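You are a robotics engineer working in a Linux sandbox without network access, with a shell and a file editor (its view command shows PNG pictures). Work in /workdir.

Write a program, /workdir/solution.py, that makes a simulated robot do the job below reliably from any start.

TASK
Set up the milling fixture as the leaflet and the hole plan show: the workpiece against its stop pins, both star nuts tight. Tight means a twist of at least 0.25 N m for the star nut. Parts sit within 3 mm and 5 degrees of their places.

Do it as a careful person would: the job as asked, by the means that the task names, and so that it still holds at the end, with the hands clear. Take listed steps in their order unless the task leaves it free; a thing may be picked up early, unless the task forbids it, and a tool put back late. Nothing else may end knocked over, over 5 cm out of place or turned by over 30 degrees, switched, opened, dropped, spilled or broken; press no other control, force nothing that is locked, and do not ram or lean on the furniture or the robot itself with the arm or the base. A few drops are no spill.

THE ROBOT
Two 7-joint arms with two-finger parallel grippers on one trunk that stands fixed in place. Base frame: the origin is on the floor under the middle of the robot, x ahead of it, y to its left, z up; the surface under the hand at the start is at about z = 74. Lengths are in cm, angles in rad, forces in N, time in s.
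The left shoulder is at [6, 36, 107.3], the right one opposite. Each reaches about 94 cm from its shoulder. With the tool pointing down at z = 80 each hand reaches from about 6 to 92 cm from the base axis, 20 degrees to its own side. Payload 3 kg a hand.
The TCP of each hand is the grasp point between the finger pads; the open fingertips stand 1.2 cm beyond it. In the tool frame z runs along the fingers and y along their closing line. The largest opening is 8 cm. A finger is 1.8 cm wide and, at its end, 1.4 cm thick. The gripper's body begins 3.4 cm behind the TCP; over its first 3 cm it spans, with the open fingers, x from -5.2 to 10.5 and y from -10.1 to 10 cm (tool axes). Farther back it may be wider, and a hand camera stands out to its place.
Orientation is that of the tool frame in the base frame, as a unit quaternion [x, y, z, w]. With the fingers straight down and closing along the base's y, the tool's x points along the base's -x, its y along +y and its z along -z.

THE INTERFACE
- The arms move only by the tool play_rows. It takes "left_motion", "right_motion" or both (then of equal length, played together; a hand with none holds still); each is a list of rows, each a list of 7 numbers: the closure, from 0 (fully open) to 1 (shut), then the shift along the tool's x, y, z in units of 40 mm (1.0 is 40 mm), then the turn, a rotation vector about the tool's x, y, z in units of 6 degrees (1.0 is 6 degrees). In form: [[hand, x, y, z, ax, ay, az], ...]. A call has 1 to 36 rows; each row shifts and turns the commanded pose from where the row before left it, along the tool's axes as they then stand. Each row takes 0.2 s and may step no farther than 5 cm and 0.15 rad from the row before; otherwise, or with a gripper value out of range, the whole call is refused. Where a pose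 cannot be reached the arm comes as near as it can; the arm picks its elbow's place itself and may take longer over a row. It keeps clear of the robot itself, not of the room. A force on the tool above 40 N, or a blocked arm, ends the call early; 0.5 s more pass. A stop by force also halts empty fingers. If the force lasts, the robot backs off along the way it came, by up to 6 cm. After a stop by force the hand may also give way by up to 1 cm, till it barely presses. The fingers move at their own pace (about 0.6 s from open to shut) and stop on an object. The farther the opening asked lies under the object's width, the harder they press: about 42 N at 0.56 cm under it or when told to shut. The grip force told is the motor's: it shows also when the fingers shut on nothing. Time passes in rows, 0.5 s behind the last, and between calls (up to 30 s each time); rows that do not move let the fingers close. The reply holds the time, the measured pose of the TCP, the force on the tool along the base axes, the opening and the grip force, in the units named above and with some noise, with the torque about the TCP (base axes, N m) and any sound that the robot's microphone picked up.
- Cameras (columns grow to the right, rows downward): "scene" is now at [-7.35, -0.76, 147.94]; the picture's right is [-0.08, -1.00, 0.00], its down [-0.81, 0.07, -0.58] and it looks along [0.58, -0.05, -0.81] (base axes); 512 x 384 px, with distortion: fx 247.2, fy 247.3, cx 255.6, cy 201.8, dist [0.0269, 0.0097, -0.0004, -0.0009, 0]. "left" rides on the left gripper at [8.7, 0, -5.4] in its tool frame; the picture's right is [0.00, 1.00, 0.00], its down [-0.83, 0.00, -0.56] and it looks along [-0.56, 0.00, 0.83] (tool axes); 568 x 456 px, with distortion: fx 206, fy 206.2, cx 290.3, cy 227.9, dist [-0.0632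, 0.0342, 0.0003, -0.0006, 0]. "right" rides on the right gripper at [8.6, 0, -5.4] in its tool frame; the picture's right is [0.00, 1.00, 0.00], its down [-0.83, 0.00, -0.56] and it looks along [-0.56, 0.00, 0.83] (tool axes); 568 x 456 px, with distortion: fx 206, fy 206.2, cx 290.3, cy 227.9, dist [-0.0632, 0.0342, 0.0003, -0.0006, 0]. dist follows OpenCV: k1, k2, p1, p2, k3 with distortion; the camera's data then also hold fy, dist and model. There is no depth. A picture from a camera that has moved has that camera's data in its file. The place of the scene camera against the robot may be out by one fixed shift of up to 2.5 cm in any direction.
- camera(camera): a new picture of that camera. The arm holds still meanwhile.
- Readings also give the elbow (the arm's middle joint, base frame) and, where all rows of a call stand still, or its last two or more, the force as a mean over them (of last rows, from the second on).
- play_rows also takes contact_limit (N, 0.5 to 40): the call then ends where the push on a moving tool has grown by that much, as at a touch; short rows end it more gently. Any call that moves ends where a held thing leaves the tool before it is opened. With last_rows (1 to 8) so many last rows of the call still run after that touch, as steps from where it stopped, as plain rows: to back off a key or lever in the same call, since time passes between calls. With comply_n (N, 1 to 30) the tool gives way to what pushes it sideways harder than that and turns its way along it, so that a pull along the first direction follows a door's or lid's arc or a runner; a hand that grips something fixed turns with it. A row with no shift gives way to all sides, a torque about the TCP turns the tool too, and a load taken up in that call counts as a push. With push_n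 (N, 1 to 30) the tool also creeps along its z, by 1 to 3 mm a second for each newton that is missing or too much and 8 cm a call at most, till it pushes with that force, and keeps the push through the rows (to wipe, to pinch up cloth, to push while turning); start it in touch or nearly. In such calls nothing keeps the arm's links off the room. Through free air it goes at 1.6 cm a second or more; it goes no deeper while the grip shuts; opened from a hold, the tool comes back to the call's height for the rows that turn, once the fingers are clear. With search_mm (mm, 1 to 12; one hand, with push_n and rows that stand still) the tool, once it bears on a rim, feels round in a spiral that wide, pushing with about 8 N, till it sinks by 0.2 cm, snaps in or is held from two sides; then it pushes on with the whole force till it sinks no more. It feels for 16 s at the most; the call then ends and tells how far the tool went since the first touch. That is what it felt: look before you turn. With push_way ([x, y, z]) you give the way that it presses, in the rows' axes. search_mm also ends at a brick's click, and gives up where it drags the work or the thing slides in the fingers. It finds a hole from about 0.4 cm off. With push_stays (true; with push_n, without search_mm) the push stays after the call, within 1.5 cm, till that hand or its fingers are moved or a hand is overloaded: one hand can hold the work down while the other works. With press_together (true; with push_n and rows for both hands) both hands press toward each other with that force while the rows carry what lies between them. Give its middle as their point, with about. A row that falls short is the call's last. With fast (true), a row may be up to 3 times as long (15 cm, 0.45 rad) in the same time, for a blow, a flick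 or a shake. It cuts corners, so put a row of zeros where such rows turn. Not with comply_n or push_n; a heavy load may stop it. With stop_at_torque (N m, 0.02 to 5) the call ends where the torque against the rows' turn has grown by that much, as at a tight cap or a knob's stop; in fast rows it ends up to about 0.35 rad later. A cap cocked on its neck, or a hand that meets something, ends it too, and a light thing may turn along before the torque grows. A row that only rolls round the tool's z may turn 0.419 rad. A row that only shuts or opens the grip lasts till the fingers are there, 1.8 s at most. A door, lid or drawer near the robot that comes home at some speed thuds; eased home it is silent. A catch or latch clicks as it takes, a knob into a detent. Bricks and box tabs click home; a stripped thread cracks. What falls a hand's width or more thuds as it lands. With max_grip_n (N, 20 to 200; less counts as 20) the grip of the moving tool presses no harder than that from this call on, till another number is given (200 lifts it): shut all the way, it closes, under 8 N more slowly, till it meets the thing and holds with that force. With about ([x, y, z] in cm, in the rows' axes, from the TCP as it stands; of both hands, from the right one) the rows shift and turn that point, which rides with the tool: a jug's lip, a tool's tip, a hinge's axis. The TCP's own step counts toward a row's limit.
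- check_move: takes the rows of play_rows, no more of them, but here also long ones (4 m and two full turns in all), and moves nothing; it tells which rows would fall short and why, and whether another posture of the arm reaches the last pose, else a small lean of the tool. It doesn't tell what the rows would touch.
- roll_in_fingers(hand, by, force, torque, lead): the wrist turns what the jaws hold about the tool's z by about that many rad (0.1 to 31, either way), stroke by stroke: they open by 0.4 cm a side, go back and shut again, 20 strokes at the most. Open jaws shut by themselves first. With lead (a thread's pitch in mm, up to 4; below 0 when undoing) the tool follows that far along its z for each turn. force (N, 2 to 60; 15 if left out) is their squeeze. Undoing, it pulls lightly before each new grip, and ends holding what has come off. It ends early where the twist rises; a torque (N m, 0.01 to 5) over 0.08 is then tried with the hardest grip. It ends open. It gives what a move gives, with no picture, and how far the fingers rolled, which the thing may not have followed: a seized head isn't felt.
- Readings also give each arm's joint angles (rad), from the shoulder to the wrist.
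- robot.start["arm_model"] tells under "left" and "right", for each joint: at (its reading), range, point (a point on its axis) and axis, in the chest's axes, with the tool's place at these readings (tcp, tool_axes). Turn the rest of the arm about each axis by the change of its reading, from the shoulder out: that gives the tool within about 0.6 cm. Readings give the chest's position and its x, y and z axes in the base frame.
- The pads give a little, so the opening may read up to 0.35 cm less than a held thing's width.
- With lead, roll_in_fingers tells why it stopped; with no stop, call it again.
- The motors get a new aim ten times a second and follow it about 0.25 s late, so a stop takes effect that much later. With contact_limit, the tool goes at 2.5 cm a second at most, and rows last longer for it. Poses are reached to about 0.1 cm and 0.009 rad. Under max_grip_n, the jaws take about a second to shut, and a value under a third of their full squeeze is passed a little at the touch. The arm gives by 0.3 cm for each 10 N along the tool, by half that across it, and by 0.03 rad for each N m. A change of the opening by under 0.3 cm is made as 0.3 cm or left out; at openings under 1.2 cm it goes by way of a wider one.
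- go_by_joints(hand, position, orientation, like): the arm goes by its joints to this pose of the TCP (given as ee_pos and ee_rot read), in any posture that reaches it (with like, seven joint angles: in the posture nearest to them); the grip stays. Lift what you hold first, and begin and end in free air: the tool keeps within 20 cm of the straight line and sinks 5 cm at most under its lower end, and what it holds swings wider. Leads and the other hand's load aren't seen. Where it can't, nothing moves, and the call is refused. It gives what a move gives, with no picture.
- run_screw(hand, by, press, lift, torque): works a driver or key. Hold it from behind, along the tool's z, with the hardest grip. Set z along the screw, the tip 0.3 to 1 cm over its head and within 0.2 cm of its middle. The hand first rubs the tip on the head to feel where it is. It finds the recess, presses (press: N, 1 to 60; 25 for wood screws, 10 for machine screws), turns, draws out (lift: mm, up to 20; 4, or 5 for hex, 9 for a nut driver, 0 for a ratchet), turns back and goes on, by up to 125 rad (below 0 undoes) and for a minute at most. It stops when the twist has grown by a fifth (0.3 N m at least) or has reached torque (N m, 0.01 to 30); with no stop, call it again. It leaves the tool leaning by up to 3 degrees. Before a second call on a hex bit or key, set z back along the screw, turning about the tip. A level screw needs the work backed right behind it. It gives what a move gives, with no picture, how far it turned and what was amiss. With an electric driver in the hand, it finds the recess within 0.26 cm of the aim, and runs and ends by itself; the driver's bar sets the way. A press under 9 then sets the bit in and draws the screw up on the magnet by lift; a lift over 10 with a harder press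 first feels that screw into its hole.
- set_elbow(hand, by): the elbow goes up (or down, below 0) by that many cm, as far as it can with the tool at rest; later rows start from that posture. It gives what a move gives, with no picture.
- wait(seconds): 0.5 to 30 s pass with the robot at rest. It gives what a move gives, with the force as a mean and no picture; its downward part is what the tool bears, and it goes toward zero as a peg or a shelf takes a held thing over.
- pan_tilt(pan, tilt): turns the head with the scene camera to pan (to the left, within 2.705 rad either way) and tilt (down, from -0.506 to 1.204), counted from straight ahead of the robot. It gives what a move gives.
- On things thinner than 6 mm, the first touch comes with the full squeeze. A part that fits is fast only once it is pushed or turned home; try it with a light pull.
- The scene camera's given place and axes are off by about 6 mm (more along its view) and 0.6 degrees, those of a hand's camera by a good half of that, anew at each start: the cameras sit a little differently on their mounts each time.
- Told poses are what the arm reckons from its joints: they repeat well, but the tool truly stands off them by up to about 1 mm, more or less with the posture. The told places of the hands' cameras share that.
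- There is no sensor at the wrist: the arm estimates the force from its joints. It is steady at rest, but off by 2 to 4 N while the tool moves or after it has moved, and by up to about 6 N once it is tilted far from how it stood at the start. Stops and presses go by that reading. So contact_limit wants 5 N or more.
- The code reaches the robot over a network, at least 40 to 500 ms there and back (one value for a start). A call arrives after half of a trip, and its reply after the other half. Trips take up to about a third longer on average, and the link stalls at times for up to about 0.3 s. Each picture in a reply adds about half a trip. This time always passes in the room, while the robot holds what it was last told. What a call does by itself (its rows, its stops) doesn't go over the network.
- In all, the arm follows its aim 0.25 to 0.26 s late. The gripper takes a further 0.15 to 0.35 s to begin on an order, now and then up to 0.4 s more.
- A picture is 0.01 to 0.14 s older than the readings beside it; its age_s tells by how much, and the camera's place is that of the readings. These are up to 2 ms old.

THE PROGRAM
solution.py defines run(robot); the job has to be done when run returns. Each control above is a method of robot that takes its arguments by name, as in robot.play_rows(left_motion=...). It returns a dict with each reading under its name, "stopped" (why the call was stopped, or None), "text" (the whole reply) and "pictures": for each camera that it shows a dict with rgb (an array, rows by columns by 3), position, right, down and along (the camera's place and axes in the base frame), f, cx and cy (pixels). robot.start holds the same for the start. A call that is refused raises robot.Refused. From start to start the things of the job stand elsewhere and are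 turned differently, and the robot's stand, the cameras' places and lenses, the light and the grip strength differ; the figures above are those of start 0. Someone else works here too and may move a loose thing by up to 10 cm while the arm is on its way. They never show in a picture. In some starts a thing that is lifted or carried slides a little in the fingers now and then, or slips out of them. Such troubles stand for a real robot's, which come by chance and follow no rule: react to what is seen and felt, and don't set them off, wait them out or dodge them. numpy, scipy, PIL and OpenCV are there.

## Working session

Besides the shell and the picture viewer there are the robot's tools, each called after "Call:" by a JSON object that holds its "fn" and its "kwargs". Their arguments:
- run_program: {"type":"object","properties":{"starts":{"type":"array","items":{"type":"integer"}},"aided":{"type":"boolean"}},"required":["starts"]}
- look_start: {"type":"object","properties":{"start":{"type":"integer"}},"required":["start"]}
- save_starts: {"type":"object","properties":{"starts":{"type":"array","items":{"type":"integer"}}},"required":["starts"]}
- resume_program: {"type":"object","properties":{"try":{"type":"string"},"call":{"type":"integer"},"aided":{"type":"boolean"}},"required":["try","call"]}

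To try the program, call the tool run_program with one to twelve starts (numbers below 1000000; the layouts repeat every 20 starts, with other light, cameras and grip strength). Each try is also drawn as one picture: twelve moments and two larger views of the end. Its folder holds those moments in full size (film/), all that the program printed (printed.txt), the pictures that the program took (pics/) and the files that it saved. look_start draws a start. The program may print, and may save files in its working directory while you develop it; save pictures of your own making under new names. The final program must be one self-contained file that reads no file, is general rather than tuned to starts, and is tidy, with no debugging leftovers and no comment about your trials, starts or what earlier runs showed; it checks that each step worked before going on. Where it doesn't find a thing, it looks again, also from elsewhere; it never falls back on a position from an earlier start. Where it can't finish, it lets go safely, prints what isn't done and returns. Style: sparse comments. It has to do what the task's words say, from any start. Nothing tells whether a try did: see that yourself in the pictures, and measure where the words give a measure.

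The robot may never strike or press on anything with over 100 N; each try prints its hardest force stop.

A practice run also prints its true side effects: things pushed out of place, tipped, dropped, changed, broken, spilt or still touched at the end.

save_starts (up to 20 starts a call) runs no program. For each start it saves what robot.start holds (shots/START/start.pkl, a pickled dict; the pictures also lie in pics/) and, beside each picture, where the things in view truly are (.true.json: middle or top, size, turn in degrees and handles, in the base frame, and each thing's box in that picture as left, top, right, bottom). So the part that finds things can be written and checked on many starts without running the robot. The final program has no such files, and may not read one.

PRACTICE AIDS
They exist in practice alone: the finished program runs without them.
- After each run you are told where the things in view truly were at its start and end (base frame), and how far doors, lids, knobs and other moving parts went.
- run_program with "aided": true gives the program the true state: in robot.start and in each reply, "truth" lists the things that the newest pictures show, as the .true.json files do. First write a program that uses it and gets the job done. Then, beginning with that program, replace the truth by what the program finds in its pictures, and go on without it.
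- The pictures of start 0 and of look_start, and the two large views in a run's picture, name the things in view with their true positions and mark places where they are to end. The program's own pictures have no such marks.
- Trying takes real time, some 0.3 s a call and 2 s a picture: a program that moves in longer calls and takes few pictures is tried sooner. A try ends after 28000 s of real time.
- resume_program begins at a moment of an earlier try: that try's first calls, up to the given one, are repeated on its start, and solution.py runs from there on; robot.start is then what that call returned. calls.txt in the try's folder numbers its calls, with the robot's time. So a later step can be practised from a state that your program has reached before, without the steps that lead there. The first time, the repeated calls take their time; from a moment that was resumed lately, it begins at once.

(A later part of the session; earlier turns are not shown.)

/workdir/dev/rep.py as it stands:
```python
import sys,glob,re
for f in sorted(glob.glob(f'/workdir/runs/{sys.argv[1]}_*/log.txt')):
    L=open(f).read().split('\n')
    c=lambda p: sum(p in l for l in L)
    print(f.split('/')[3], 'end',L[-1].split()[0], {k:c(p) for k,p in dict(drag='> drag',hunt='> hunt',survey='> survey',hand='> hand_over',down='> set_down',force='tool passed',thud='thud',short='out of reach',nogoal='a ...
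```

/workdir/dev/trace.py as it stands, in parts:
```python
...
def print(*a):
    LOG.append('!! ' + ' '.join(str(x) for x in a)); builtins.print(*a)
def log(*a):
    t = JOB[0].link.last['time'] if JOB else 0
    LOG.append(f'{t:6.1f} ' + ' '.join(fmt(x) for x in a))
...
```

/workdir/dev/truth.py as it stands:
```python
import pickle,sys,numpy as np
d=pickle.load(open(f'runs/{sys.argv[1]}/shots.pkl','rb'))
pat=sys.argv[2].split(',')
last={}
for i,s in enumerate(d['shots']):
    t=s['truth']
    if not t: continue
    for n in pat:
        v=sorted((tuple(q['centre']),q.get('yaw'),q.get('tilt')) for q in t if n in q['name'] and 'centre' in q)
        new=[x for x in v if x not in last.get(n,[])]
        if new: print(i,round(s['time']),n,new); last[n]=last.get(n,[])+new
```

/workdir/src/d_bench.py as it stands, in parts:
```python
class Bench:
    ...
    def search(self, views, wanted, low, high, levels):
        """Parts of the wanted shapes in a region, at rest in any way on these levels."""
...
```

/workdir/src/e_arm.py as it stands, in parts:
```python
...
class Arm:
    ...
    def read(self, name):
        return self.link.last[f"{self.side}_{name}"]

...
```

Call:
{"fn": "run_program", "kwargs": {"starts": [180,181,182,184,186,187,189,190,193,194,198,199], "aided": true}}

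```text
start 180: the program ran to its end; ended at 1598 s after 729 calls; force stops 1, the hardest at 40 N; side effects: none; picture: runs/028_start180/film.png
truly, at the start (base frame, cm): rest pad middle [53.0, 47.6, 75.3], turned 109.0 degrees; rest pad middle [40.3, 33.2, 75.3], turned 42.0 degrees; rest pad middle [32.6, 8.0, 75.3], turned 59.0 degrees; stop pin middle [40.3, 37.5, 75.9], turned 131.0 degrees; stop pin middle [38.5, 21.7, 75.9], turned -106.0 degrees; stop pin middle [58.7, 35.9, 75.9], turned 123.0 degrees; heel post middle [38.1, 44.0, 76.3], turned -127.0 degrees; heel post middle [60.2, 20.9, 76.3], turned -61.0 degrees; datum ball middle [59.2, 50.4, 76.5], turned 28.0 degrees; tool setter middle [33.0, -1.9, 76.7], turned 83.0 degrees; aluminium workpiece middle [36.4, -39.8, 75.7], turned 33.0 degrees; strap clamp middle [35.0, -17.5, 74.6], turned -109.0 degrees; thick washer middle [41.2, -25.0, 74.4], turned 141.0 degrees; strap clamp middle [50.1, -56.9, 74.6], turned 147.0 degrees; thick washer middle [58.1, -24.4, 74.4], turned -171.0 degrees; star nut middle [53.2, -19.2, 75.1], turned -93.0 degrees
truly, at the end (base frame, cm): rest pad middle [50.5, -6.0, 76.0], turned -18.0 degrees; rest pad middle [47.5, 0.0, 76.0], turned 170.0 degrees; stop pin middle [53.6, -6.0, 76.7], turned 46.0 degrees; stop pin middle [47.5, 9.0, 76.7], turned 153.0 degrees; heel post middle [50.5, 12.0, 77.0], turned -82.0 degrees; heel post middle [15.3, 11.0, 5.7], turned -92.0 degrees; datum ball middle [59.2, 50.4, 76.5], turned 28.0 degrees; tool setter middle [33.0, -1.9, 76.7], turned 83.0 degrees; aluminium workpiece middle [49.7, 0.1, 79.1], turned 90.0 degrees; strap clamp middle [35.0, -17.5, 74.6], turned -109.0 degrees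; thick washer middle [41.2, -25.0, 74.4], turned 141.0 degrees; strap clamp middle [50.1, -56.9, 74.6], turned 147.0 degrees; thick washer middle [58.1, -24.4, 74.4], turned -171.0 degrees; star nut middle [53.5, -19.8, 75.1], turned -76.0 degrees; star nut middle [55.4, -30.8, 75.1], turned 161.0 degrees; pin stand middle [48.5, 32.0, 75.0], turned -90.0 degrees
DROP rest pad [48.66 9.03 83.52]
the rest pad slipped out; trying again
DROP rest pad [45.72 8.37 79.22]
the rest pad slipped out; trying again
DROP stop pin [47.75 13.12 83.55]
the stop pin slipped out; trying again
the hand met something on its way; trying again
there was no open place for the stop pin; trying again
DROP stop pin [47.67 -1.67 82.37]
the stop pin slipped out; trying again
DROP heel post [57.07 18.01 79.64]
the heel post slipped out; trying again
DROP heel post [46.15 6.13 84.43]
the heel post slipped out; trying again
Stopped: too many surveys. Not done: heel post C9, strap clamp C2, strap clamp C8, washer C2, washer C8, star nut C2, star nut C8, tool setter A8, datum ball E1

start 181: the program ran to its end; ended at 1133 s after 648 calls; force stops 0; side effects: none; picture: runs/028_start181/film.png
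truly, at the start (base frame, cm): rest pad middle [30.8, 24.7, 75.3], turned -5.0 degrees; rest pad middle [30.4, -7.7, 75.3], turned 69.0 degrees; rest pad middle [32.4, 17.2, 75.3], turned 108.0 degrees; stop pin middle [40.7, 36.4, 75.9], turned -9.0 degrees; stop pin middle [37.6, 15.1, 76.4], turned 54.0 degrees; stop pin middle [46.3, 17.0, 76.4], turned -90.0 degrees; heel post middle [50.1, 34.4, 76.3], turned -121.0 degrees; heel post middle [35.2, 10.5, 76.3], turned 98.0 degrees; datum ball middle [25.8, -0.8, 76.5], turned -174.0 degrees; tool setter middle [52.2, 15.0, 76.7], turned -152.0 degrees; aluminium workpiece middle [35.3, -38.0, 75.7], turned -179.0 degrees; strap clamp middle [27.1, -22.6, 74.6], turned 27.0 degrees; thick washer middle [51.6, -38.3, 74.4], turned 69.0 degrees; strap clamp middle [33.3, -58.4, 74.6], turned -81.0 degrees; thick washer middle [29.5, -47.3, 74.4], turned 104.0 degrees; star nut middle [37.8, -45.9, 75.1], turned -8.0 degrees
truly, at the end (base frame, cm): rest pad middle [45.5, -9.0, 76.0], turned -65.0 degrees; rest pad middle [42.5, -15.0, 76.0], turned 114.0 degrees; rest pad middle [45.5, -21.0, 76.0], turned 93.0 degrees; stop pin middle [48.5, -9.0, 76.6], turned -24.0 degrees; stop pin middle [62.4, -14.0, 75.0], turned 90.0 degrees; stop pin middle [42.5, -6.0, 76.6], turned 133.0 degrees; heel post middle [50.1, 34.4, 76.3], turned -121.0 degrees; heel post middle [35.2, 10.5, 76.3], turned 98.0 degrees; datum ball middle [25.8, -0.8, 76.5], turned -174.0 degrees; tool setter middle [52.2, 15.0, 76.7], turned -152.0 degrees; aluminium workpiece middle [35.3, -38.0, 75.7], turned -179.0 degrees; strap clamp middle [27.1, -22.6, 74.6], turned 27.0 degrees; thick washer middle [51.6, -38.3, 74.4], turned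 69.0 degrees; strap clamp middle [33.3, -58.4, 74.6], turned -81.0 degrees; thick washer middle [29.5, -47.3, 74.4], turned 104.0 degrees; star nut middle [37.8, -45.9, 75.1], turned -8.0 degrees
DROP stop pin [44.43 0.53 81.01]
the stop pin slipped out; trying again
DROP stop pin [43.50 -10.34 82.77]
the stop pin slipped out; trying again
the right arm did not get through; trying again
the fingers missed the stop pin; trying again
DROP stop pin [34.01 1.28 81.42]
the stop pin slipped out; trying again
DROP stop pin [36.81 1.25 82.48]
the stop pin slipped out; trying again
Stopped: the stop pin could not be put in. Not done: stop pin D7, workpiece C5, heel post C1, heel post C9, strap clamp C2, strap clamp C8, washer C2, washer C8, star nut C2, star nut C8, tool setter A8, datum ball E1

start 182: the program ran to its end; ended at 1180 s after 577 calls; force stops 0; side effects: none; picture: runs/028_start182/film.png
truly, at the start (base frame, cm): rest pad middle [61.8, 20.7, 75.3], turned -34.0 degrees; rest pad middle [36.3, 30.8, 75.3], turned 14.0 degrees; rest pad middle [36.2, -3.6, 75.3], turned 134.0 degrees; stop pin middle [43.3, 33.4, 75.9], turned -165.0 degrees; stop pin middle [37.2, 22.3, 75.9], turned -68.0 degrees; stop pin middle [70.0, 31.5, 75.9], turned -106.0 degrees; heel post middle [43.9, 23.1, 76.3], turned -83.0 degrees; heel post middle [44.3, 44.4, 76.3], turned -15.0 degrees; datum ball middle [68.8, 13.6, 76.5], turned -68.0 degrees; tool setter middle [41.2, 5.2, 76.7], turned 180.0 degrees; aluminium workpiece middle [42.6, -30.6, 75.7], turned 72.0 degrees; strap clamp middle [54.6, -29.7, 74.6], turned 73.0 degrees; thick washer middle [62.0, -19.9, 74.4], turned -99.0 degrees; strap clamp middle [66.3, -43.4, 74.6],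 turned -50.0 degrees; thick washer middle [39.0, -18.3, 74.4], turned -110.0 degrees; star nut middle [68.2, -29.9, 75.1], turned -124.0 degrees
truly, at the end (base frame, cm): rest pad middle [55.5, 6.0, 76.0], turned 50.0 degrees; rest pad middle [52.5, 0.0, 76.0], turned 167.0 degrees; stop pin middle [43.3, 33.4, 75.9], turned -165.0 degrees; stop pin middle [37.2, 22.3, 75.9], turned -68.0 degrees; stop pin middle [70.0, 31.5, 75.9], turned -106.0 degrees; heel post middle [43.9, 23.1, 76.3], turned -83.0 degrees; heel post middle [44.3, 44.4, 76.3], turned -15.0 degrees; datum ball middle [68.8, 13.6, 76.5], turned -68.0 degrees; tool setter middle [41.2, 5.2, 76.7], turned 180.0 degrees; aluminium workpiece middle [42.6, -30.6, 75.7], turned 72.0 degrees; strap clamp middle [54.6, -29.7, 74.6], turned 73.0 degrees; thick washer middle [62.0, -19.9, 74.4], turned -99.0 degrees; strap clamp middle [66.3, -43.4, 74.6], turned -50.0 degrees; thick washer middle [39.0, -18.3, 74.4], turned -110.0 degrees; star nut middle [68.2, -29.9, 75.1], turned -124.0 degrees; star nut middle [55.7, -42.0, 75.1], turned 171.0 degrees
DROP rest pad [52.03 10.54 83.56]
the rest pad slipped out; trying again
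DROP rest pad [52.95 9.03 83.56]
the rest pad slipped out; trying again
the rest pad slipped out; trying again
the rest pad is not where it was; trying again
DROP rest pad [50.22 -0.88 83.27]
the rest pad slipped out; trying again
DROP rest pad [47.13 -1.63 81.14]
the rest pad slipped out; trying again
the rest pad is not where it was; trying again
the rest pad is not where it was; trying again
the rest pad is not where it was; trying again
Stopped: too many surveys. Not done: rest pad C7, stop pin B2, stop pin D3, stop pin D7, workpiece C5, heel post C1, heel post C9, strap clamp C2, strap clamp C8, washer C2, washer C8, star nut C2, star nut C8, tool setter A8, datum ball E1

start 184: the program ran to its end; ended at 1123 s after 552 calls; force stops 0; side effects: none; picture: runs/028_start184/film.png
truly, at the start (base frame, cm): rest pad middle [28.7, 20.4, 75.3], turned -177.0 degrees; rest pad middle [56.0, 33.3, 75.3], turned -147.0 degrees; rest pad middle [33.9, 45.6, 75.3], turned 115.0 degrees; stop pin middle [26.6, 30.5, 75.9], turned 151.0 degrees; stop pin middle [40.7, 22.2, 76.4], turned -90.0 degrees; stop pin middle [55.1, 28.3, 75.9], turned -38.0 degrees; heel post middle [45.0, 43.1, 76.3], turned 101.0 degrees; heel post middle [53.1, 17.7, 76.3], turned -6.0 degrees; datum ball middle [31.7, 13.3, 76.5], turned -170.0 degrees; tool setter middle [30.8, 4.5, 76.7], turned 159.0 degrees; aluminium workpiece middle [33.1, -37.4, 75.7], turned -87.0 degrees; strap clamp middle [32.6, -21.8, 74.6], turned -77.0 degrees; thick washer middle [54.9, -47.2, 74.4], turned 73.0 degrees; strap clamp middle [44.3, -34.5, 74.6], turned 92.0 degrees; thick washer middle [25.8, -23.9, 74.4], turned 94.0 degrees; star nut middle [55.2, -30.5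, 75.1], turned 74.0 degrees
truly, at the end (base frame, cm): rest pad middle [45.5, -11.0, 76.0], turned -87.0 degrees; rest pad middle [42.5, -5.0, 76.0], turned -148.0 degrees; rest pad middle [45.5, 1.0, 76.0], turned 55.0 degrees; stop pin middle [64.6, -0.2, 75.0], turned -176.0 degrees; stop pin middle [48.5, 1.0, 76.6], turned -105.0 degrees; stop pin middle [42.5, 4.0, 76.6], turned -67.0 degrees; heel post middle [45.0, 43.1, 76.3], turned 101.0 degrees; heel post middle [53.1, 17.7, 76.3], turned -6.0 degrees; datum ball middle [31.7, 13.3, 76.5], turned -170.0 degrees; tool setter middle [30.8, 4.5, 76.7], turned 159.0 degrees; aluminium workpiece middle [33.1, -37.4, 75.7], turned -87.0 degrees; strap clamp middle [32.6, -21.8, 74.6], turned -77.0 degrees; thick washer middle [54.9, -47.2, 74.4], turned 73.0 degrees; strap clamp middle [44.3, -34.5, 74.6], turned 92.0 degrees; thick washer middle [25.8, -23.9, 74.4], turned 94.0 degrees; star nut middle [55.2, -30.5, 75.1], turned 74.0 degrees
DROP stop pin [44.31 -3.13 80.15]
the stop pin slipped out; trying again
DROP stop pin [45.08 -6.93 81.53]
the stop pin slipped out; trying again
the stop pin is not where it was; trying again
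the hand met something on its way; trying again
the stop pin is not where it was; trying again
the stop pin is not where it was; trying again
Stopped: too many surveys. Not done: stop pin D7, workpiece C5, heel post C1, heel post C9, strap clamp C2, strap clamp C8, washer C2, washer C8, star nut C2, star nut C8, tool setter A8, datum ball E1

start 186: the program ran to its end; ended at 1508 s after 626 calls; force stops 0; side effects: none; picture: runs/028_start186/film.png
truly, at the start (base frame, cm): rest pad middle [73.1, 32.8, 75.3], turned 51.0 degrees; rest pad middle [75.5, 37.5, 75.3], turned 108.0 degrees; rest pad middle [70.6, 9.2, 75.3], turned 162.0 degrees; stop pin middle [53.1, 36.0, 75.9], turned -151.0 degrees; stop pin middle [55.1, 16.3, 75.9], turned -37.0 degrees; stop pin middle [66.3, 22.0, 76.4], turned -90.0 degrees; heel post middle [49.4, -4.2, 76.3], turned 175.0 degrees; heel post middle [49.8, 25.5, 76.3], turned -27.0 degrees; datum ball middle [47.8, 7.1, 76.5], turned -146.0 degrees; tool setter middle [48.2, 35.3, 76.7], turned 20.0 degrees; aluminium workpiece middle [51.8, -50.2, 75.7], turned 144.0 degrees; strap clamp middle [50.8, -27.3, 74.6], turned 61.0 degrees; thick washer middle [56.4, -38.1, 74.4], turned -72.0 degrees; strap clamp middle [67.2, -30.7, 74.6], turned -36.0 degrees; thick washer middle [70.3, -55.0, 74.4], turned 153.0 degrees; star nut middle [67.1, -38.6, 75.1], turned 1.0 degrees
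truly, at the end (base frame, cm): rest pad middle [62.5, -10.0, 76.0], turned 169.0 degrees; stop pin middle [68.5, -16.0, 76.7], turned -63.0 degrees; stop pin middle [62.5, -1.0, 76.6], turned -99.0 degrees; stop pin middle [68.5, -4.0, 76.6], turned -104.0 degrees; heel post middle [65.5, 2.0, 77.0], turned 160.0 degrees; heel post middle [65.5, -22.0, 77.0], turned -27.0 degrees; datum ball middle [71.5, 2.0, 77.2], turned -86.0 degrees; tool setter middle [59.5, -19.0, 77.4], turned 80.0 degrees; aluminium workpiece middle [64.7, -10.0, 79.1], turned -90.0 degrees; strap clamp middle [65.4, -0.6, 79.8], turned 90.0 degrees; thick washer middle [65.4, -1.0, 80.8], turned -73.0 degrees; strap clamp middle [65.5, -19.3, 79.8], turned -90.0 degrees; thick washer middle [65.6, -19.0, 80.8], turned 153.0 degrees; star nut middle [65.5, -19.0, 82.3], turned -96.0 degrees; star nut middle [65.5, -1.0, 82.3], turned 26.0 degrees
DROP rest pad [66.39 -10.88 81.61]
the rest pad slipped out; trying again
DROP rest pad [66.93 -10.98 80.66]
the rest pad slipped out; trying again
DROP rest pad [57.14 -1.06 80.42]
the rest pad slipped out; trying again
the hand met something on its way; trying again

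start 187: the program ran to its end; ended at 2201 s after 979 calls; force stops 0; side effects: none; picture: runs/028_start187/film.png
truly, at the start (base frame, cm): rest pad middle [45.2, 23.5, 75.3], turned 8.0 degrees; rest pad middle [40.3, 5.9, 75.3], turned -11.0 degrees; rest pad middle [40.2, -3.3, 75.3], turned 15.0 degrees; stop pin middle [39.4, 25.2, 75.9], turned 123.0 degrees; stop pin middle [45.0, 13.4, 75.9], turned 174.0 degrees; stop pin middle [64.2, 10.3, 75.9], turned -105.0 degrees; heel post middle [66.4, 23.9, 76.3], turned 98.0 degrees; heel post middle [40.4, -10.8, 76.3], turned 72.0 degrees; datum ball middle [47.2, 35.1, 76.5], turned -103.0 degrees; tool setter middle [40.3, 36.4, 76.7], turned 84.0 degrees; aluminium workpiece middle [44.1, -48.7, 75.7], turned 91.0 degrees; strap clamp middle [67.7, -25.5, 74.6], turned -91.0 degrees; thick washer middle [41.9, -36.3, 74.4], turned -52.0 degrees; strap clamp middle [53.8, -37.3, 74.6], turned 118.0 degrees; thick washer middle [70.1, -55.8, 74.4], turned -31.0 degrees; star nut middle [55.5, -52.4, 75.1], turned 161.0 degrees
truly, at the end (base frame, cm): rest pad middle [52.5, -15.0, 76.0], turned 16.0 degrees; stop pin middle [52.5, -6.0, 76.6], turned -153.0 degrees; heel post middle [55.5, -27.0, 77.0], turned 8.0 degrees; heel post middle [55.5, -3.0, 77.0], turned 42.0 degrees; datum ball middle [41.2, 6.6, 75.0], turned 78.0 degrees; tool setter middle [49.5, -24.0, 77.4], turned -90.0 degrees; aluminium workpiece middle [54.6, -15.0, 79.1], turned 90.0 degrees; strap clamp middle [55.6, -24.3, 79.8], turned -89.0 degrees; thick washer middle [55.5, -24.0, 80.8], turned -58.0 degrees; strap clamp middle [55.5, -5.7, 79.8], turned 90.0 degrees; thick washer middle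 [55.4, -6.0, 80.8], turned -16.0 degrees; star nut middle [55.5, -6.0, 82.3], turned -168.0 degrees; star nut middle [55.5, -24.0, 82.3], turned -149.0 degrees
DROP heel post [63.39 14.50 79.58]
the heel post slipped out; trying again
the heel post slipped out; trying again
DROP strap clamp [55.70 -6.08 84.76]
the strap clamp slipped out; trying again
DROP star nut [55.65 -32.18 81.73]
the star nut slipped out; trying again
the star nut slipped out; trying again
the tool setter slipped out; trying again
DROP tool setter [44.87 16.07 82.31]
the tool setter slipped out; trying again
the tool setter slipped out; trying again
the datum ball slipped out; trying again
DROP datum ball [60.80 -0.44 78.60]
the datum ball slipped out; trying again
the hand met something on its way; trying again
DROP datum ball [44.23 8.60 78.94]
the datum ball slipped out; trying again
DROP datum ball [54.04 -0.54 83.93]
the datum ball slipped out; trying again
the hand met something on its way; trying again
the hand met something on its way; trying again
the hand met something on its way; trying again
the hand met something on its way; trying again
the datum ball is not where it was; trying again
Stopped: the datum ball could not be put in. Not done: datum ball E1

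start 189: the program ran to its end; ended at 1314 s after 584 calls; force stops 0; side effects: fx stop1 on the floor; picture: runs/028_start189/film.png
truly, at the start (base frame, cm): rest pad middle [44.7, 37.3, 75.3], turned 177.0 degrees; rest pad middle [67.7, 16.8, 75.3], turned -76.0 degrees; rest pad middle [65.9, 42.7, 75.3], turned -146.0 degrees; stop pin middle [40.0, 26.8, 75.9], turned 90.0 degrees; stop pin middle [53.0, 16.8, 76.4], turned -95.0 degrees; stop pin middle [58.9, 21.1, 76.4], turned -95.0 degrees; heel post middle [50.2, 21.7, 76.6], turned 160.0 degrees; heel post middle [45.4, 25.9, 76.3], turned -126.0 degrees; datum ball middle [66.1, 22.1, 76.5], turned 27.0 degrees; tool setter middle [37.5, 8.7, 76.7], turned 162.0 degrees; aluminium workpiece middle [41.4, -49.2, 75.7], turned 111.0 degrees; strap clamp middle [40.0, -28.8, 74.6], turned 50.0 degrees; thick washer middle [50.2, -29.0, 74.4], turned -86.0 degrees; strap clamp middle [54.8, -51.2, 74.6], turned 104.0 degrees; thick washer middle [50.0, -35.3, 74.4], turned 6.0 degrees; star nut middle [67.6, -43.0, 75.1], turned -157.0 degrees
truly, at the end (base frame, cm): rest pad middle [52.5, -10.0, 76.0], turned -129.0 degrees; rest pad middle [55.5, -16.0, 76.0], turned -17.0 degrees; rest pad middle [55.5, -4.0, 76.0], turned 154.0 degrees; stop pin middle [28.2, 11.9, 1.1], turned -3.0 degrees; stop pin middle [58.5, -4.0, 76.6], turned -95.0 degrees; stop pin middle [52.5, -1.0, 76.6], turned -124.0 degrees; heel post middle [46.8, 21.9, 75.1], turned 86.0 degrees; heel post middle [45.4, 25.9, 76.3], turned -126.0 degrees; datum ball middle [66.1, 22.1, 76.5], turned 27.0 degrees; tool setter middle [37.5, 8.7, 76.7], turned 162.0 degrees; aluminium workpiece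 middle [41.4, -49.2, 75.7], turned 111.0 degrees; strap clamp middle [40.0, -28.8, 74.6], turned 50.0 degrees; thick washer middle [50.2, -29.0, 74.4], turned -86.0 degrees; strap clamp middle [54.8, -51.2, 74.6], turned 104.0 degrees; thick washer middle [50.0, -35.3, 74.4], turned 6.0 degrees; star nut middle [67.6, -43.0, 75.1], turned -157.0 degrees
DROP rest pad [52.58 -9.76 78.65]
the rest pad slipped out; trying again
DROP rest pad [52.33 -9.07 78.77]
the rest pad slipped out; trying again
DROP stop pin [51.66 0.16 82.07]
the stop pin slipped out; trying again
DROP stop pin [52.45 -6.43 82.51]
the stop pin slipped out; trying again
the stop pin is not where it was; trying again
the stop pin is not where it was; trying again
the stop pin is not where it was; trying again
the stop pin is not where it was; trying again
Stopped: too many surveys. Not done: stop pin D7, workpiece C5, heel post C1, heel post C9, strap clamp C2, strap clamp C8, washer C2, washer C8, star nut C2, star nut C8, tool setter A8, datum ball E1

start 190: the program ran to its end; ended at 1419 s after 724 calls; force stops 1, the hardest at 40 N; side effects: fx heel1 on the floor; picture: runs/028_start190/film.png
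truly, at the start (base frame, cm): rest pad middle [28.7, 14.8, 75.3], turned 105.0 degrees; rest pad middle [27.2, -4.5, 75.3], turned 173.0 degrees; rest pad middle [27.4, 9.2, 75.3], turned 146.0 degrees; stop pin middle [52.8, 31.4, 75.9], turned 143.0 degrees; stop pin middle [40.7, 12.2, 76.4], turned -90.0 degrees; stop pin middle [54.1, 13.4, 75.9], turned -66.0 degrees; heel post middle [51.8, 22.2, 76.3], turned -86.0 degrees; heel post middle [28.0, 1.2, 76.3], turned 177.0 degrees; datum ball middle [52.1, 9.1, 76.5], turned -169.0 degrees; tool setter middle [32.7, -6.5, 76.7], turned -180.0 degrees; aluminium workpiece middle [35.6, -48.1, 75.7], turned 98.0 degrees; strap clamp middle [52.1, -43.1, 74.6], turned -149.0 degrees; thick washer middle [29.1, -13.8, 74.4], turned 47.0 degrees; strap clamp middle [29.2, -23.3, 74.6], turned -134.0 degrees; thick washer middle [37.4, -34.0, 74.4], turned 5.0 degrees; star nut middle [54.9, -57.1, 75.1], turned -113.0 degrees
truly, at the end (base frame, cm): rest pad middle [42.5, -15.0, 76.0], turned 105.0 degrees; rest pad middle [45.5, -21.0, 76.0], turned 171.0 degrees; stop pin middle [48.6, -21.0, 76.7], turned 99.0 degrees; stop pin middle [42.5, -6.0, 76.6], turned -27.0 degrees; heel post middle [45.5, -3.0, 77.0], turned 176.0 degrees; datum ball middle [52.1, 9.1, 76.5], turned -169.0 degrees; tool setter middle [32.7, -6.5, 76.7], turned -180.0 degrees; aluminium workpiece middle [44.7, -14.9, 79.1], turned 90.0 degrees; strap clamp middle [52.1, -43.1, 74.6], turned -149.0 degrees; thick washer middle [29.1, -13.8, 74.4], turned 47.0 degrees; strap clamp middle [29.2, -23.3, 74.6], turned -134.0 degrees; thick washer middle [37.4, -34.0, 74.4], turned 5.0 degrees; star nut middle [54.9, -57.1, 75.1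], turned -113.0 degrees; star nut middle [46.0, -60.9, 75.1], turned -30.0 degrees
the stop pin slipped out; trying again
the stop pin is not where it was; trying again
DROP heel post [50.41 10.71 80.36]
the heel post slipped out; trying again
DROP heel post [43.18 -18.23 84.22]
the heel post slipped out; trying again
the fingers missed the heel post; trying again
the fingers missed the heel post; trying again
the fingers missed the heel post; trying again
DROP heel post [45.05 -5.06 85.06]
the heel post slipped out; trying again
Stopped: too many surveys. Not done: heel post C9, strap clamp C2, strap clamp C8, washer C2, washer C8, star nut C2, star nut C8, tool setter A8, datum ball E1

start 193: the program ran to its end; ended at 1764 s after 764 calls; force stops 0; side effects: none; picture: runs/028_start193/film.png
truly, at the start (base frame, cm): rest pad middle [58.2, 24.9, 75.3], turned -3.0 degrees; rest pad middle [32.5, 50.5, 75.3], turned -99.0 degrees; rest pad middle [32.1, 3.9, 75.3], turned 109.0 degrees; stop pin middle [36.1, 39.4, 75.9], turned 36.0 degrees; stop pin middle [37.8, 21.8, 75.9], turned -3.0 degrees; stop pin middle [60.0, 36.1, 75.9], turned 178.0 degrees; heel post middle [57.1, 45.3, 76.3], turned 47.0 degrees; heel post middle [38.8, 48.4, 76.3], turned 84.0 degrees; datum ball middle [52.3, 52.2, 76.5], turned -39.0 degrees; tool setter middle [60.9, 29.3, 76.7], turned 140.0 degrees; aluminium workpiece middle [34.8, -20.0, 75.7], turned -91.0 degrees; strap clamp middle [54.1, -19.0, 74.6], turned -1.0 degrees; thick washer middle [35.1, -5.2, 74.4], turned -76.0 degrees; strap clamp middle [43.9, -23.3, 74.6], turned 166.0 degrees; thick washer middle [40.1, -31.7, 74.4], turned -149.0 degrees; star nut middle [53.5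, -31.7, 75.1], turned 84.0 degrees
truly, at the end (base frame, cm): rest pad middle [50.5, -1.0, 76.0], turned 153.0 degrees; stop pin middle [53.5, -1.0, 76.7], turned -171.0 degrees; stop pin middle [53.5, 11.0, 76.6], turned -27.0 degrees; stop pin middle [47.5, 14.0, 76.6], turned 117.0 degrees; heel post middle [50.5, 17.0, 77.0], turned 47.0 degrees; heel post middle [50.5, -7.0, 77.0], turned 84.0 degrees; datum ball middle [56.5, 17.0, 77.2], turned 65.0 degrees; tool setter middle [44.5, -4.0, 77.4], turned -10.0 degrees; aluminium workpiece middle [49.7, 5.1, 79.1], turned -90.0 degrees; strap clamp middle [50.4, 14.3, 79.8], turned 89.0 degrees; strap clamp middle [50.4, -4.2, 79.8], turned -90.0 degrees; thick washer middle [50.5, -4.0, 80.8], turned -149.0 degrees; star nut middle [50.5, 14.0, 82.3], turned 113.0 degrees; star nut middle [50.5, -4.0, 82.3], turned -88.0 degrees; pin stand middle [48.5, 37.0, 75.0], turned -90.0 degrees
DROP rest pad [43.64 8.23 82.12]
the rest pad slipped out; trying again
DROP rest pad [47.24 -0.02 83.98]
the rest pad slipped out; trying again
DROP stop pin [51.06 4.28 78.71]
the stop pin slipped out; trying again
the stop pin is not where it was; trying again
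DROP strap clamp [48.67 -9.60 83.44]
the strap clamp slipped out; trying again
the hand met something on its way; trying again
the hand met something on its way; trying again
the hand met something on its way; trying again
DROP washer [43.61 5.33 82.47]
the washer slipped out; trying again
DROP washer [50.42 13.94 84.69]
the washer slipped out; trying again

start 194: the program ran to its end; ended at 1457 s after 695 calls; force stops 1, the hardest at 42 N; side effects: none; picture: runs/028_start194/film.png
truly, at the start (base frame, cm): rest pad middle [77.6, 12.8, 75.3], turned 175.0 degrees; rest pad middle [79.7, 35.8, 75.3], turned -95.0 degrees; rest pad middle [56.7, -9.7, 75.3], turned -97.0 degrees; stop pin middle [65.7, 21.8, 76.4], turned -90.0 degrees; stop pin middle [65.7, 12.2, 76.4], turned -90.0 degrees; stop pin middle [76.0, 19.1, 75.9], turned 108.0 degrees; heel post middle [53.0, 28.3, 76.3], turned -60.0 degrees; heel post middle [53.5, 11.4, 76.3], turned 82.0 degrees; datum ball middle [76.4, 6.4, 76.5], turned -21.0 degrees; tool setter middle [57.4, 22.0, 76.7], turned 161.0 degrees; aluminium workpiece middle [62.4, -50.1, 75.7], turned -97.0 degrees; strap clamp middle [61.4, -37.7, 74.6], turned -4.0 degrees; thick washer middle [55.2, -55.2, 74.4], turned 129.0 degrees; strap clamp middle [80.4, -57.3, 74.6], turned 80.0 degrees; thick washer middle [80.0, -46.8, 74.4], turned 22.0 degrees; star nut middle [72.9, -48.1, 75.1], turned -11.0 degrees
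truly, at the end (base frame, cm): rest pad middle [67.5, -15.0, 76.0], turned 147.0 degrees; stop pin middle [67.5, -6.0, 76.6], turned -153.0 degrees; heel post middle [70.5, -27.0, 77.0], turned -60.0 degrees; heel post middle [70.5, -3.0, 77.0], turned 82.0 degrees; datum ball middle [76.5, -3.0, 77.2], turned 143.0 degrees; tool setter middle [64.5, -24.0, 77.4], turned 145.0 degrees; aluminium workpiece middle [69.7, -14.9, 79.1], turned -90.0 degrees; strap clamp middle [70.5, -5.6, 79.8], turned 90.0 degrees; thick washer middle [70.4, -6.0, 80.8], turned 134.0 degrees; strap clamp middle [70.4, -24.2, 79.8], turned -89.0 degrees; thick washer middle [70.4, -24.0, 80.8], turned 23.0 degrees; star nut middle [70.5, -6.0, 82.3], turned 21.0 degrees; star nut middle [70.5, -24.0, 82.3], turned 75.0 degrees
the rest pad slipped out; trying again
the rest pad is not where it was; trying again
the hand met something on its way; trying again
DROP rest pad [66.47 -17.38 82.96]
the rest pad slipped out; trying again
DROP stop pin [58.28 0.32 77.90]
the stop pin slipped out; trying again
DROP strap clamp [75.21 -40.01 81.68]
the strap clamp slipped out; trying again

start 198: the program ran to its end; ended at 1917 s after 829 calls; force stops 1, the hardest at 40 N; side effects: none; picture: runs/028_start198/film.png
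truly, at the start (base frame, cm): rest pad middle [50.1, 38.8, 75.3], turned -134.0 degrees; rest pad middle [66.5, 19.1, 75.3], turned -134.0 degrees; rest pad middle [44.6, 10.1, 75.3], turned -12.0 degrees; stop pin middle [45.2, 33.4, 75.9], turned 21.0 degrees; stop pin middle [49.0, 22.9, 75.9], turned -134.0 degrees; stop pin middle [67.4, 29.3, 75.9], turned -93.0 degrees; heel post middle [45.4, 5.6, 76.3], turned 161.0 degrees; heel post middle [42.6, -1.1, 76.3], turned -126.0 degrees; datum ball middle [72.5, 20.4, 76.5], turned -176.0 degrees; tool setter middle [45.1, 18.1, 76.7], turned -107.0 degrees; aluminium workpiece middle [53.9, -35.4, 75.7], turned -92.0 degrees; strap clamp middle [73.4, -20.0, 74.6], turned 93.0 degrees; thick washer middle [66.2, -40.6, 74.4], turned -73.0 degrees; strap clamp middle [64.8, -29.5, 74.6], turned 104.0 degrees; thick washer middle [46.1, -32.3, 74.4], turned -100.0 degrees; star nut middle [74.0, -37.4, 75.1], turned 122.0 degrees
truly, at the end (base frame, cm): rest pad middle [57.5, -5.0, 76.0], turned 28.0 degrees; stop pin middle [63.5, 1.0, 76.6], turned 6.0 degrees; stop pin middle [63.5, -11.0, 76.7], turned 132.0 degrees; stop pin middle [57.5, 4.1, 76.6], turned -97.0 degrees; heel post middle [60.5, -17.0, 77.0], turned 161.0 degrees; heel post middle [60.5, 7.0, 77.0], turned -126.0 degrees; datum ball middle [66.5, 7.0, 77.2], turned -12.0 degrees; tool setter middle [54.5, -14.0, 77.4], turned 30.0 degrees; aluminium workpiece middle [59.7, -4.9, 79.1], turned -90.0 degrees; strap clamp middle [60.5, -14.2, 79.8], turned -90.0 degrees; thick washer middle [60.5, 4.0, 80.8], turned -74.0 degrees; strap clamp middle [60.4, 4.3, 79.8], turned 89.0 degrees; thick washer middle [60.5, -14.0, 80.8],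 turned -102.0 degrees; star nut middle [60.5, 4.0, 82.3], turned 56.0 degrees; star nut middle [60.5, -14.0, 82.3], turned -45.0 degrees
DROP rest pad [54.61 22.64 80.72]
the rest pad slipped out; trying again
DROP rest pad [57.38 -4.84 78.71]
the rest pad slipped out; trying again
the fingers missed the rest pad; trying again
the hand met something on its way; trying again
DROP rest pad [47.66 23.53 82.24]
the rest pad slipped out; trying again
DROP rest pad [47.76 17.58 85.29]
the rest pad slipped out; trying again
the hand met something on its way; trying again
the hand met something on its way; trying again
the hand met something on its way; trying again
the rest pad is not seen in its place; trying again
DROP washer [61.08 -1.42 84.31]
the washer slipped out; trying again
DROP washer [52.43 -24.03 81.76]
the washer slipped out; trying again
DROP star nut [63.52 -19.04 82.73]
the star nut slipped out; trying again

start 199: the program ran to its end; ended at 1976 s after 988 calls; force stops 0; side effects: none; picture: runs/028_start199/film.png
truly, at the start (base frame, cm): rest pad middle [33.3, -7.7, 75.3], turned -71.0 degrees; rest pad middle [27.4, -7.8, 75.3], turned 44.0 degrees; rest pad middle [30.3, 1.7, 75.3], turned 53.0 degrees; stop pin middle [37.3, 34.1, 75.9], turned -179.0 degrees; stop pin middle [41.1, 10.4, 76.4], turned -96.0 degrees; stop pin middle [55.3, 23.4, 75.9], turned -21.0 degrees; heel post middle [34.7, 16.2, 76.3], turned -148.0 degrees; heel post middle [48.5, 31.4, 76.3], turned 24.0 degrees; datum ball middle [32.0, 25.4, 76.5], turned -99.0 degrees; tool setter middle [25.8, -21.4, 76.7], turned 46.0 degrees; aluminium workpiece middle [33.7, -51.6, 75.7], turned 87.0 degrees; strap clamp middle [56.0, -54.6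, 74.6], turned 18.0 degrees; thick washer middle [58.6, -15.7, 74.4], turned 23.0 degrees; strap clamp middle [25.3, -53.3, 74.6], turned 68.0 degrees; thick washer middle [32.3, -24.9, 74.4], turned 84.0 degrees; star nut middle [44.6, -51.8, 75.1], turned 80.0 degrees
truly, at the end (base frame, cm): rest pad middle [42.5, -15.0, 76.0], turned -117.0 degrees; rest pad middle [45.5, -21.0, 76.0], turned -4.0 degrees; stop pin middle [48.5, -21.0, 76.6], turned -164.0 degrees; stop pin middle [42.5, -6.0, 76.6], turned -153.0 degrees; stop pin middle [48.5, -9.0, 76.6], turned -36.0 degrees; heel post middle [45.5, -3.0, 77.0], turned -148.0 degrees; heel post middle [45.5, -27.0, 77.0], turned -66.0 degrees; datum ball middle [51.5, -3.0, 77.2], turned -129.0 degrees; tool setter middle [39.5, -24.0, 77.4], turned 126.0 degrees; aluminium workpiece middle [44.7, -14.9, 79.1], turned 90.0 degrees; strap clamp middle [45.4, -5.8, 79.8], turned 90.0 degrees; thick washer middle [45.5, -5.9, 80.8], turned -23.0 degrees; strap clamp middle [45.4, -24.2, 79.8], turned -91.0 degrees; thick washer middle [45.5, -23.9, 80.8], turned 83.0 degrees; star nut middle [45.5, -24.0, 82.3], turned 149.0 degrees; star nut middle [45.5, -6.0, 82.3], turned 16.0 degrees
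the rest pad is not where it was; trying again
DROP rest pad [42.55 -14.94 78.69]
the rest pad slipped out; trying again
DROP washer [53.08 -11.59 81.24]
the washer slipped out; trying again
DROP star nut [45.48 -17.40 83.60]
the star nut slipped out; trying again
DROP star nut [45.40 -8.87 84.66]
the star nut slipped out; trying again
DROP star nut [35.38 -19.00 83.35]
the star nut slipped out; trying again
the hand met something on its way; trying again
DROP star nut [29.56 -5.97 77.86]
the star nut slipped out; trying again
DROP tool setter [34.58 -23.69 79.06]
the tool setter slipped out; trying again
the tool setter is not where it was; trying again
```

```bash
cd /workdir && cat > dev/t34.py <<'EOF'
# natural slips: where taken, where lost, where found
import glob,re,sys,numpy as np
for f in sorted(p for r in sys.argv[1:] for p in glob.glob(f'/workdir/runs/{r}_*/log.txt')):
    L=open(f).read().split('\n')
    for i,l in enumerate(L):
        if 'slipped out' in l and l.startswith('!!') and 'DROP' not in L[i-1]:
            j=max(k for k in range(i) if 'shut_on' in L[k]); k=max(k for k in range(i) if '> pick' in L[k])
            P=np.array(re.search(r'\[([^\]]*)\]',L[k])[1].split(),float)
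            m=re.search(r'\} \(([^)]*)\)',L[i-1]); Q=np.array(m[1].split(),float) if m else None
            name=l[7:l.index(' slipped')]
            print(f.split('/')[3][4:],name,'dt',round(float(L[i-1].split()[0])-float(L[j].split()[0]),1),'from',P.round(),'hand',None if Q is None else (Q-P).round(1), 'hand_over' if any('hand_over' in x for x in L[j:i]) else '')
EOF
python3 dev/t34.py 019 020 026 027 028
```

```text
start101 star nut dt 3.9 from [ 58. -63.  74.] hand [-6.3 28.9  9.9] 
start103 washer dt 3.2 from [ 52. -40.  74.] hand [ 0.9 12.9  7.4] 
start109 rest pad dt 1.2 from [68. 17. 74.] hand [ 0.1 -0.1  7.3] 
start109 heel post dt 1.5 from [45. 26. 74.] hand [ 0.   0.1 10.1] 
start109 heel post dt 1.5 from [44. 26. 75.] hand [-0.3 -0.1  5.1] hand_over
start110 strap clamp dt 2.3 from [ 29. -23.  74.] hand [0.  0.  5.8] 
start110 star nut dt 3.6 from [ 55. -57.  74.] hand [-3.8 13.5  9.6] 
start111 rest pad dt 1.9 from [59.  4. 74.] hand [-0.3 -0.7  7.4] 
start111 rest pad dt 3.1 from [ 36. -13.  75.] hand [2.1 4.1 7. ] hand_over
start111 tool setter dt 1.5 from [35. 26. 74.] hand [-0.2 -0.1  8.8] 
start112 stop pin dt 1.2 from [55. 20. 74.] hand [0.  0.1 8.3] 
start112 heel post dt 1.2 from [41. 10. 74.] hand [0.1 0.1 9.2] 
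start119 workpiece dt 1.3 from [ 34. -52.  74.] hand [-0.  -0.1  5.8] 
start129 heel post dt 1.7 from [45. 26. 74.] hand [0.1 0.  9.2] 
start129 heel post dt 3.3 from [49. 22. 75.] hand [-0.7 -5.6  6.9] hand_over
start143 rest pad dt 3.8 from [39. 30. 74.] hand [ 10.  -13.7  10.8] 
start144 stop pin dt 3.6 from [27. 31. 74.] hand [  6.6 -12.6   8.7] 
start146 washer dt 2.8 from [ 56. -38.  74.] hand [ 5.6 11.7 10.2] 
start154 heel post dt 1.6 from [53. 28. 74.] hand [ 0.1 -0.1  8.3] 
start155 heel post dt 2.1 from [37. 12. 74.] hand [ 1.5 -0.   9.4] 
start159 star nut dt 1.3 from [ 43. -64.  74.] hand [0.1 0.1 6.6] 
start168 rest pad dt 2.0 from [63. 16. 74.] hand [-0.1 -0.2  7.4] 
start174 stop pin dt 6.4 from [66. 22. 74.] hand [  3.7 -14.4   8.8] 
start174 star nut dt 1.5 from [ 78. -67.  74.] hand [0.1 0.1 6.6] 
start182 rest pad dt 2.0 from [52. 10. 76.] hand [ 0.  -0.1  9.2] 
start187 heel post dt 2.4 from [65. 14. 75.] hand [-0.  -0.3  5.3] hand_over
start187 star nut dt 4.2 from [ 67. -49.  74.] hand [-7.2 16.5 11.3] 
start187 tool setter dt 2.0 from [40. 36. 74.] hand [0. 0. 9.] 
start187 tool setter dt 2.2 from [43. 16. 75.] hand [0.2 0.1 4.7] hand_over
start187 datum ball dt 3.3 from [47. 35. 74.] hand [ 2.9 -8.   7.2] 
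start190 stop pin dt 3.7 from [53. 31. 74.] hand [ -1.6 -20.   10.5] 
start194 rest pad dt 1.4 from [ 57. -10.  74.] hand [ 0.  -0.   7.6] 
```

```bash
cd /workdir && python3 dev/rep.py 028; f(){ n=$(grep -n "DROP" runs/028_start$1/log.txt | tail -1 | cut -d: -f1); sed -n "$n,\$p" runs/028_start$1/log.txt | grep -v "^          <[^$2]" | grep -v "$3" | grep -v "go_by\|swing_to\|follow_plate" | cut -c1-${5:-170} | head -$4; }; f 181 s "<str\|<sta" 42; python3 dev/truth.py 028_start181 "stop pin" | tail -12 | cut -c1-150
```

```text
028_start180 end 1597.9 {'hunt': 7, 'survey': 5, 'hand': 5, 'down': 2, 'force': 1, 'thud': 1}
028_start181 end 1133.3 {'drag': 3, 'hunt': 9, 'survey': 1, 'hand': 4, 'down': 12, 'short': 3}
028_start182 end 1179.5 {'drag': 2, 'hunt': 11, 'survey': 5, 'hand': 3, 'down': 1}
028_start184 end 1123.3 {'drag': 1, 'hunt': 7, 'survey': 5, 'hand': 1}
028_start186 end 1508.0 {'hunt': 4, 'hand': 3, 'down': 3}
028_start187 end 2201.2 {'drag': 5, 'hunt': 22, 'hand': 6, 'down': 3}
028_start189 end 1313.8 {'drag': 1, 'hunt': 9, 'survey': 5, 'hand': 1, 'down': 1, 'thud': 1, 'nogoal': 1}
028_start190 end 1418.7 {'drag': 2, 'hunt': 10, 'survey': 5, 'hand': 3, 'down': 2, 'force': 1, 'thud': 1}
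028_start193 end 1764.4 {'drag': 1, 'hunt': 11, 'hand': 2, 'down': 1, 'nogoal': 1}
028_start194 end 1456.7 {'hunt': 6, 'hand': 4, 'down': 5, 'force': 1}
028_start198 end 1916.9 {'drag': 3, 'hunt': 16, 'hand': 6, 'down': 2, 'force': 1, 'nogoal': 1}
028_start199 end 1975.8 {'drag': 3, 'hunt': 13, 'survey': 3, 'hand': 6, 'down': 5}
!! DROP stop pin [36.81 1.25 82.48]
!! the stop pin slipped out; trying again
 907.5 > hunt [36.51 1.18 82.87] stop pin
 938.0   update (#162 #163 #164 #165 #166 #167 #168 #169) (stop pin) 
          <stop pin [36.47 2.05 75.08] t90 h90 s0.61 e0.63r>
 938.0 > pick right <stop pin [36.47 2.05 75.08] t90 h90 s0.61 e0.63r> grip([0.00 -1.95 0.40] c-0.20 u2) <stop pin [36.47 2.05 75.08] t90 h180 s0.00 e0.00> 0.98
 956.4   track (#170) <stop pin [36.42 2.08 75.08] t90 h90 s0.74 e0.87r>
 961.5   track (#170 #171) <stop pin [36.42 2.09 75.09] t90 h90 s0.75 e0.82r>
 963.3   shut_on R(y90 l0) 3.84 <stop pin [0.02 -1.95 0.37] t90 h-45 s0.00 e0.00> <stop pin [0.05 -2.00 0.33] t90 h-172 s0.00 e0.72>
 963.3 > set_down right <stop pin [48.58 -20.94 74.75] t0 h-90 s0.00 e0.00>
 963.3 > lower right <stop pin [64.29 -13.99 75.10] t90 h-45 s0.00 e0.00> 0.00 False
 968.9   slide #173 [0.03 -0.01 0.03] -0.06 0.66
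 973.3      play_rows right {contact_limit:7.00} (62.39 -13.83 75.45) (-1.70 0.60 0.20) w 3.84 stopped in row 7 (right hand): the force on the tool changed
 973.3   lower <stop pin [64.29 -13.92 75.13] t90 h-19 s0.00 e0.00> R(y90 l0) q (-0.22 0.83 0.59 1.92 -0.77 0.63 -0.70)
 976.3 > pick right <stop pin [64.29 -13.99 75.10] t90 h-45 s1.00 e1.00r> grip([0.00 -1.95 0.40] c-0.20 u2) <stop pin [64.29 -13.99 75.10] t90 h0 s0.00 e0.00> 1.23
 978.7   track (#174) <stop pin [64.36 -13.94 75.10] t90 h-44 s0.77 e0.86r>
 983.9   track (#174 #175) <stop pin [64.36 -13.95 75.10] t90 h-44 s0.82 e0.88r>
 985.4   shut_on R(y91 l0) 3.84 <stop pin [-0.02 -1.95 0.46] t90 h-63 s0.00 e0.00> <stop pin [-0.03 -2.01 0.43] t90 h-115 s0.00 e0.77>
 985.4 > set_down right <stop pin [48.58 -20.94 74.75] t0 h-90 s0.00 e0.00>
 985.4 > lower right <stop pin [64.29 -14.02 75.10] t90 h-27 s0.00 e0.00> 0.00 False
 987.9   slide #177 [0.00 -0.01 0.00] -0.04 0.64
 992.1      play_rows right {contact_limit:7.00} (62.39 -13.97 75.51) (0.00 1.10 -2.10) w 3.84 stopped in row 5 (right hand): the force on the tool changed
 992.1   lower <stop pin [64.29 -14.02 75.10] t90 h-0 s0.00 e0.00> R(y90 l0) q (-0.22 0.83 0.59 1.92 -0.76 0.63 -0.71)
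 995.0 > pick right <stop pin [64.29 -14.02 75.10] t90 h-27 s1.00 e1.00r> grip([0.00 -1.95 0.40] c-0.20 u2) <stop pin [64.29 -14.02 75.10] t90 h-0 s0.00 e0.00> 1.15
 997.5   track (#178) <stop pin [64.39 -14.00 75.10] t90 h-27 s0.77 e0.87r>
1002.4   track (#178 #179) <stop pin [64.38 -14.00 75.11] t90 h-27 s0.81 e0.87r>
1004.2   shut_on R(y90 l0) 3.84 <stop pin [0.02 -1.95 0.36] t90 h180 s0.00 e0.00> <stop pin [0.06 -2.01 0.33] t90 h174 s0.00 e0.77>
1004.2 > set_down right <stop pin [48.58 -20.94 74.75] t0 h-90 s0.00 e0.00>
1004.2 > lower right <stop pin [64.29 -14.00 75.09] t90 h90 s0.00 e0.00> 0.00 False
1006.6   slide #181 [0.02 0.01 -0.01] -0.11 0.62
1010.8      play_rows right {contact_limit:7.00} (62.46 -13.93 75.43) (-0.30 0.00 0.10) w 3.84 stopped in row 5 (right hand): the force on the tool changed
1010.8   lower <stop pin [64.35 -14.02 75.11] t90 h90 s0.00 e0.00> R(y90 l0) q (-0.22 0.83 0.58 1.91 -0.76 0.63 -0.72)
1013.8 > pick right <stop pin [64.29 -14.00 75.09] t90 h90 s1.00 e1.00r> grip([0.00 -1.95 0.40] c-0.20 u2) <stop pin [64.29 -14.00 75.09] t90 h180 s0.00 e0.00> 1.20
1016.4   track (#182) <stop pin [64.42 -14.03 75.09] t90 h91 s0.72 e0.84r>
1021.5   track (#182 #183) <stop pin [64.41 -14.05 75.11] t90 h90 s0.78 e0.86r>
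1023.5   shut_on R(y90 l0) 3.84 <stop pin [0.02 -1.95 0.43] t90 h1 s0.00 e0.00> <stop pin [0.04 -2.00 0.40] t90 h179 s0.00 e0.76>
1023.5 > set_down right <stop pin [48.58 -20.94 74.75] t0 h-90 s0.00 e0.00>
1023.5 > lower right <stop pin [64.29 -14.02 75.09] t90 h-91 s0.00 e0.00> 0.00 False
1026.0   slide #185 [-0.02 -0.02 -0.03] -0.11 0.62
1030.5      play_rows right {contact_limit:7.00} (62.41 -13.92 75.46) (0.10 0.60 -2.70) w 3.84 stopped in row 7 (right hand): the force on the tool changed
1030.5   lower <stop pin [64.31 -14.01 75.08] t90 h180 s0.00 e0.00> R(y90 l0) q (-0.21 0.83 0.58 1.92 -0.75 0.63 -0.72)
1033.3 > pick right <stop pin [64.29 -14.02 75.09] t90 h-91 s1.00 e1.00r> grip([0.00 -1.95 0.40] c-0.20 u2) <stop pin [64.29 -14.02 75.09] t90 h180 s0.00 e0.00> 1.13
172 963 stop pin [((34.6, 2.0, 75.0), 90.0, 90)]
173 969 stop pin [((62.4, -14.0, 78.9), 90.0, 90)]
174 979 stop pin [((62.4, -14.0, 75.0), 90.0, 90)]
176 985 stop pin [((62.5, -14.0, 75.0), 91.0, 90)]
177 988 stop pin [((62.5, -14.0, 79.0), 90.0, 90)]
180 1004 stop pin [((62.5, -14.0, 75.0), 90.0, 90)]
181 1007 stop pin [((62.5, -14.0, 78.9), 90.0, 90)]
182 1016 stop pin [((62.4, -14.1, 75.0), 90.0, 90)]
184 1024 stop pin [((62.5, -14.1, 75.0), 90.0, 90)]
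185 1026 stop pin [((62.4, -14.1, 78.9), 90.0, 90)]
189 1045 stop pin [((62.4, -14.0, 79.0), 90.0, 90)]
200 1100 stop pin [((62.6, -14.0, 75.0), 90.0, 90)]
```

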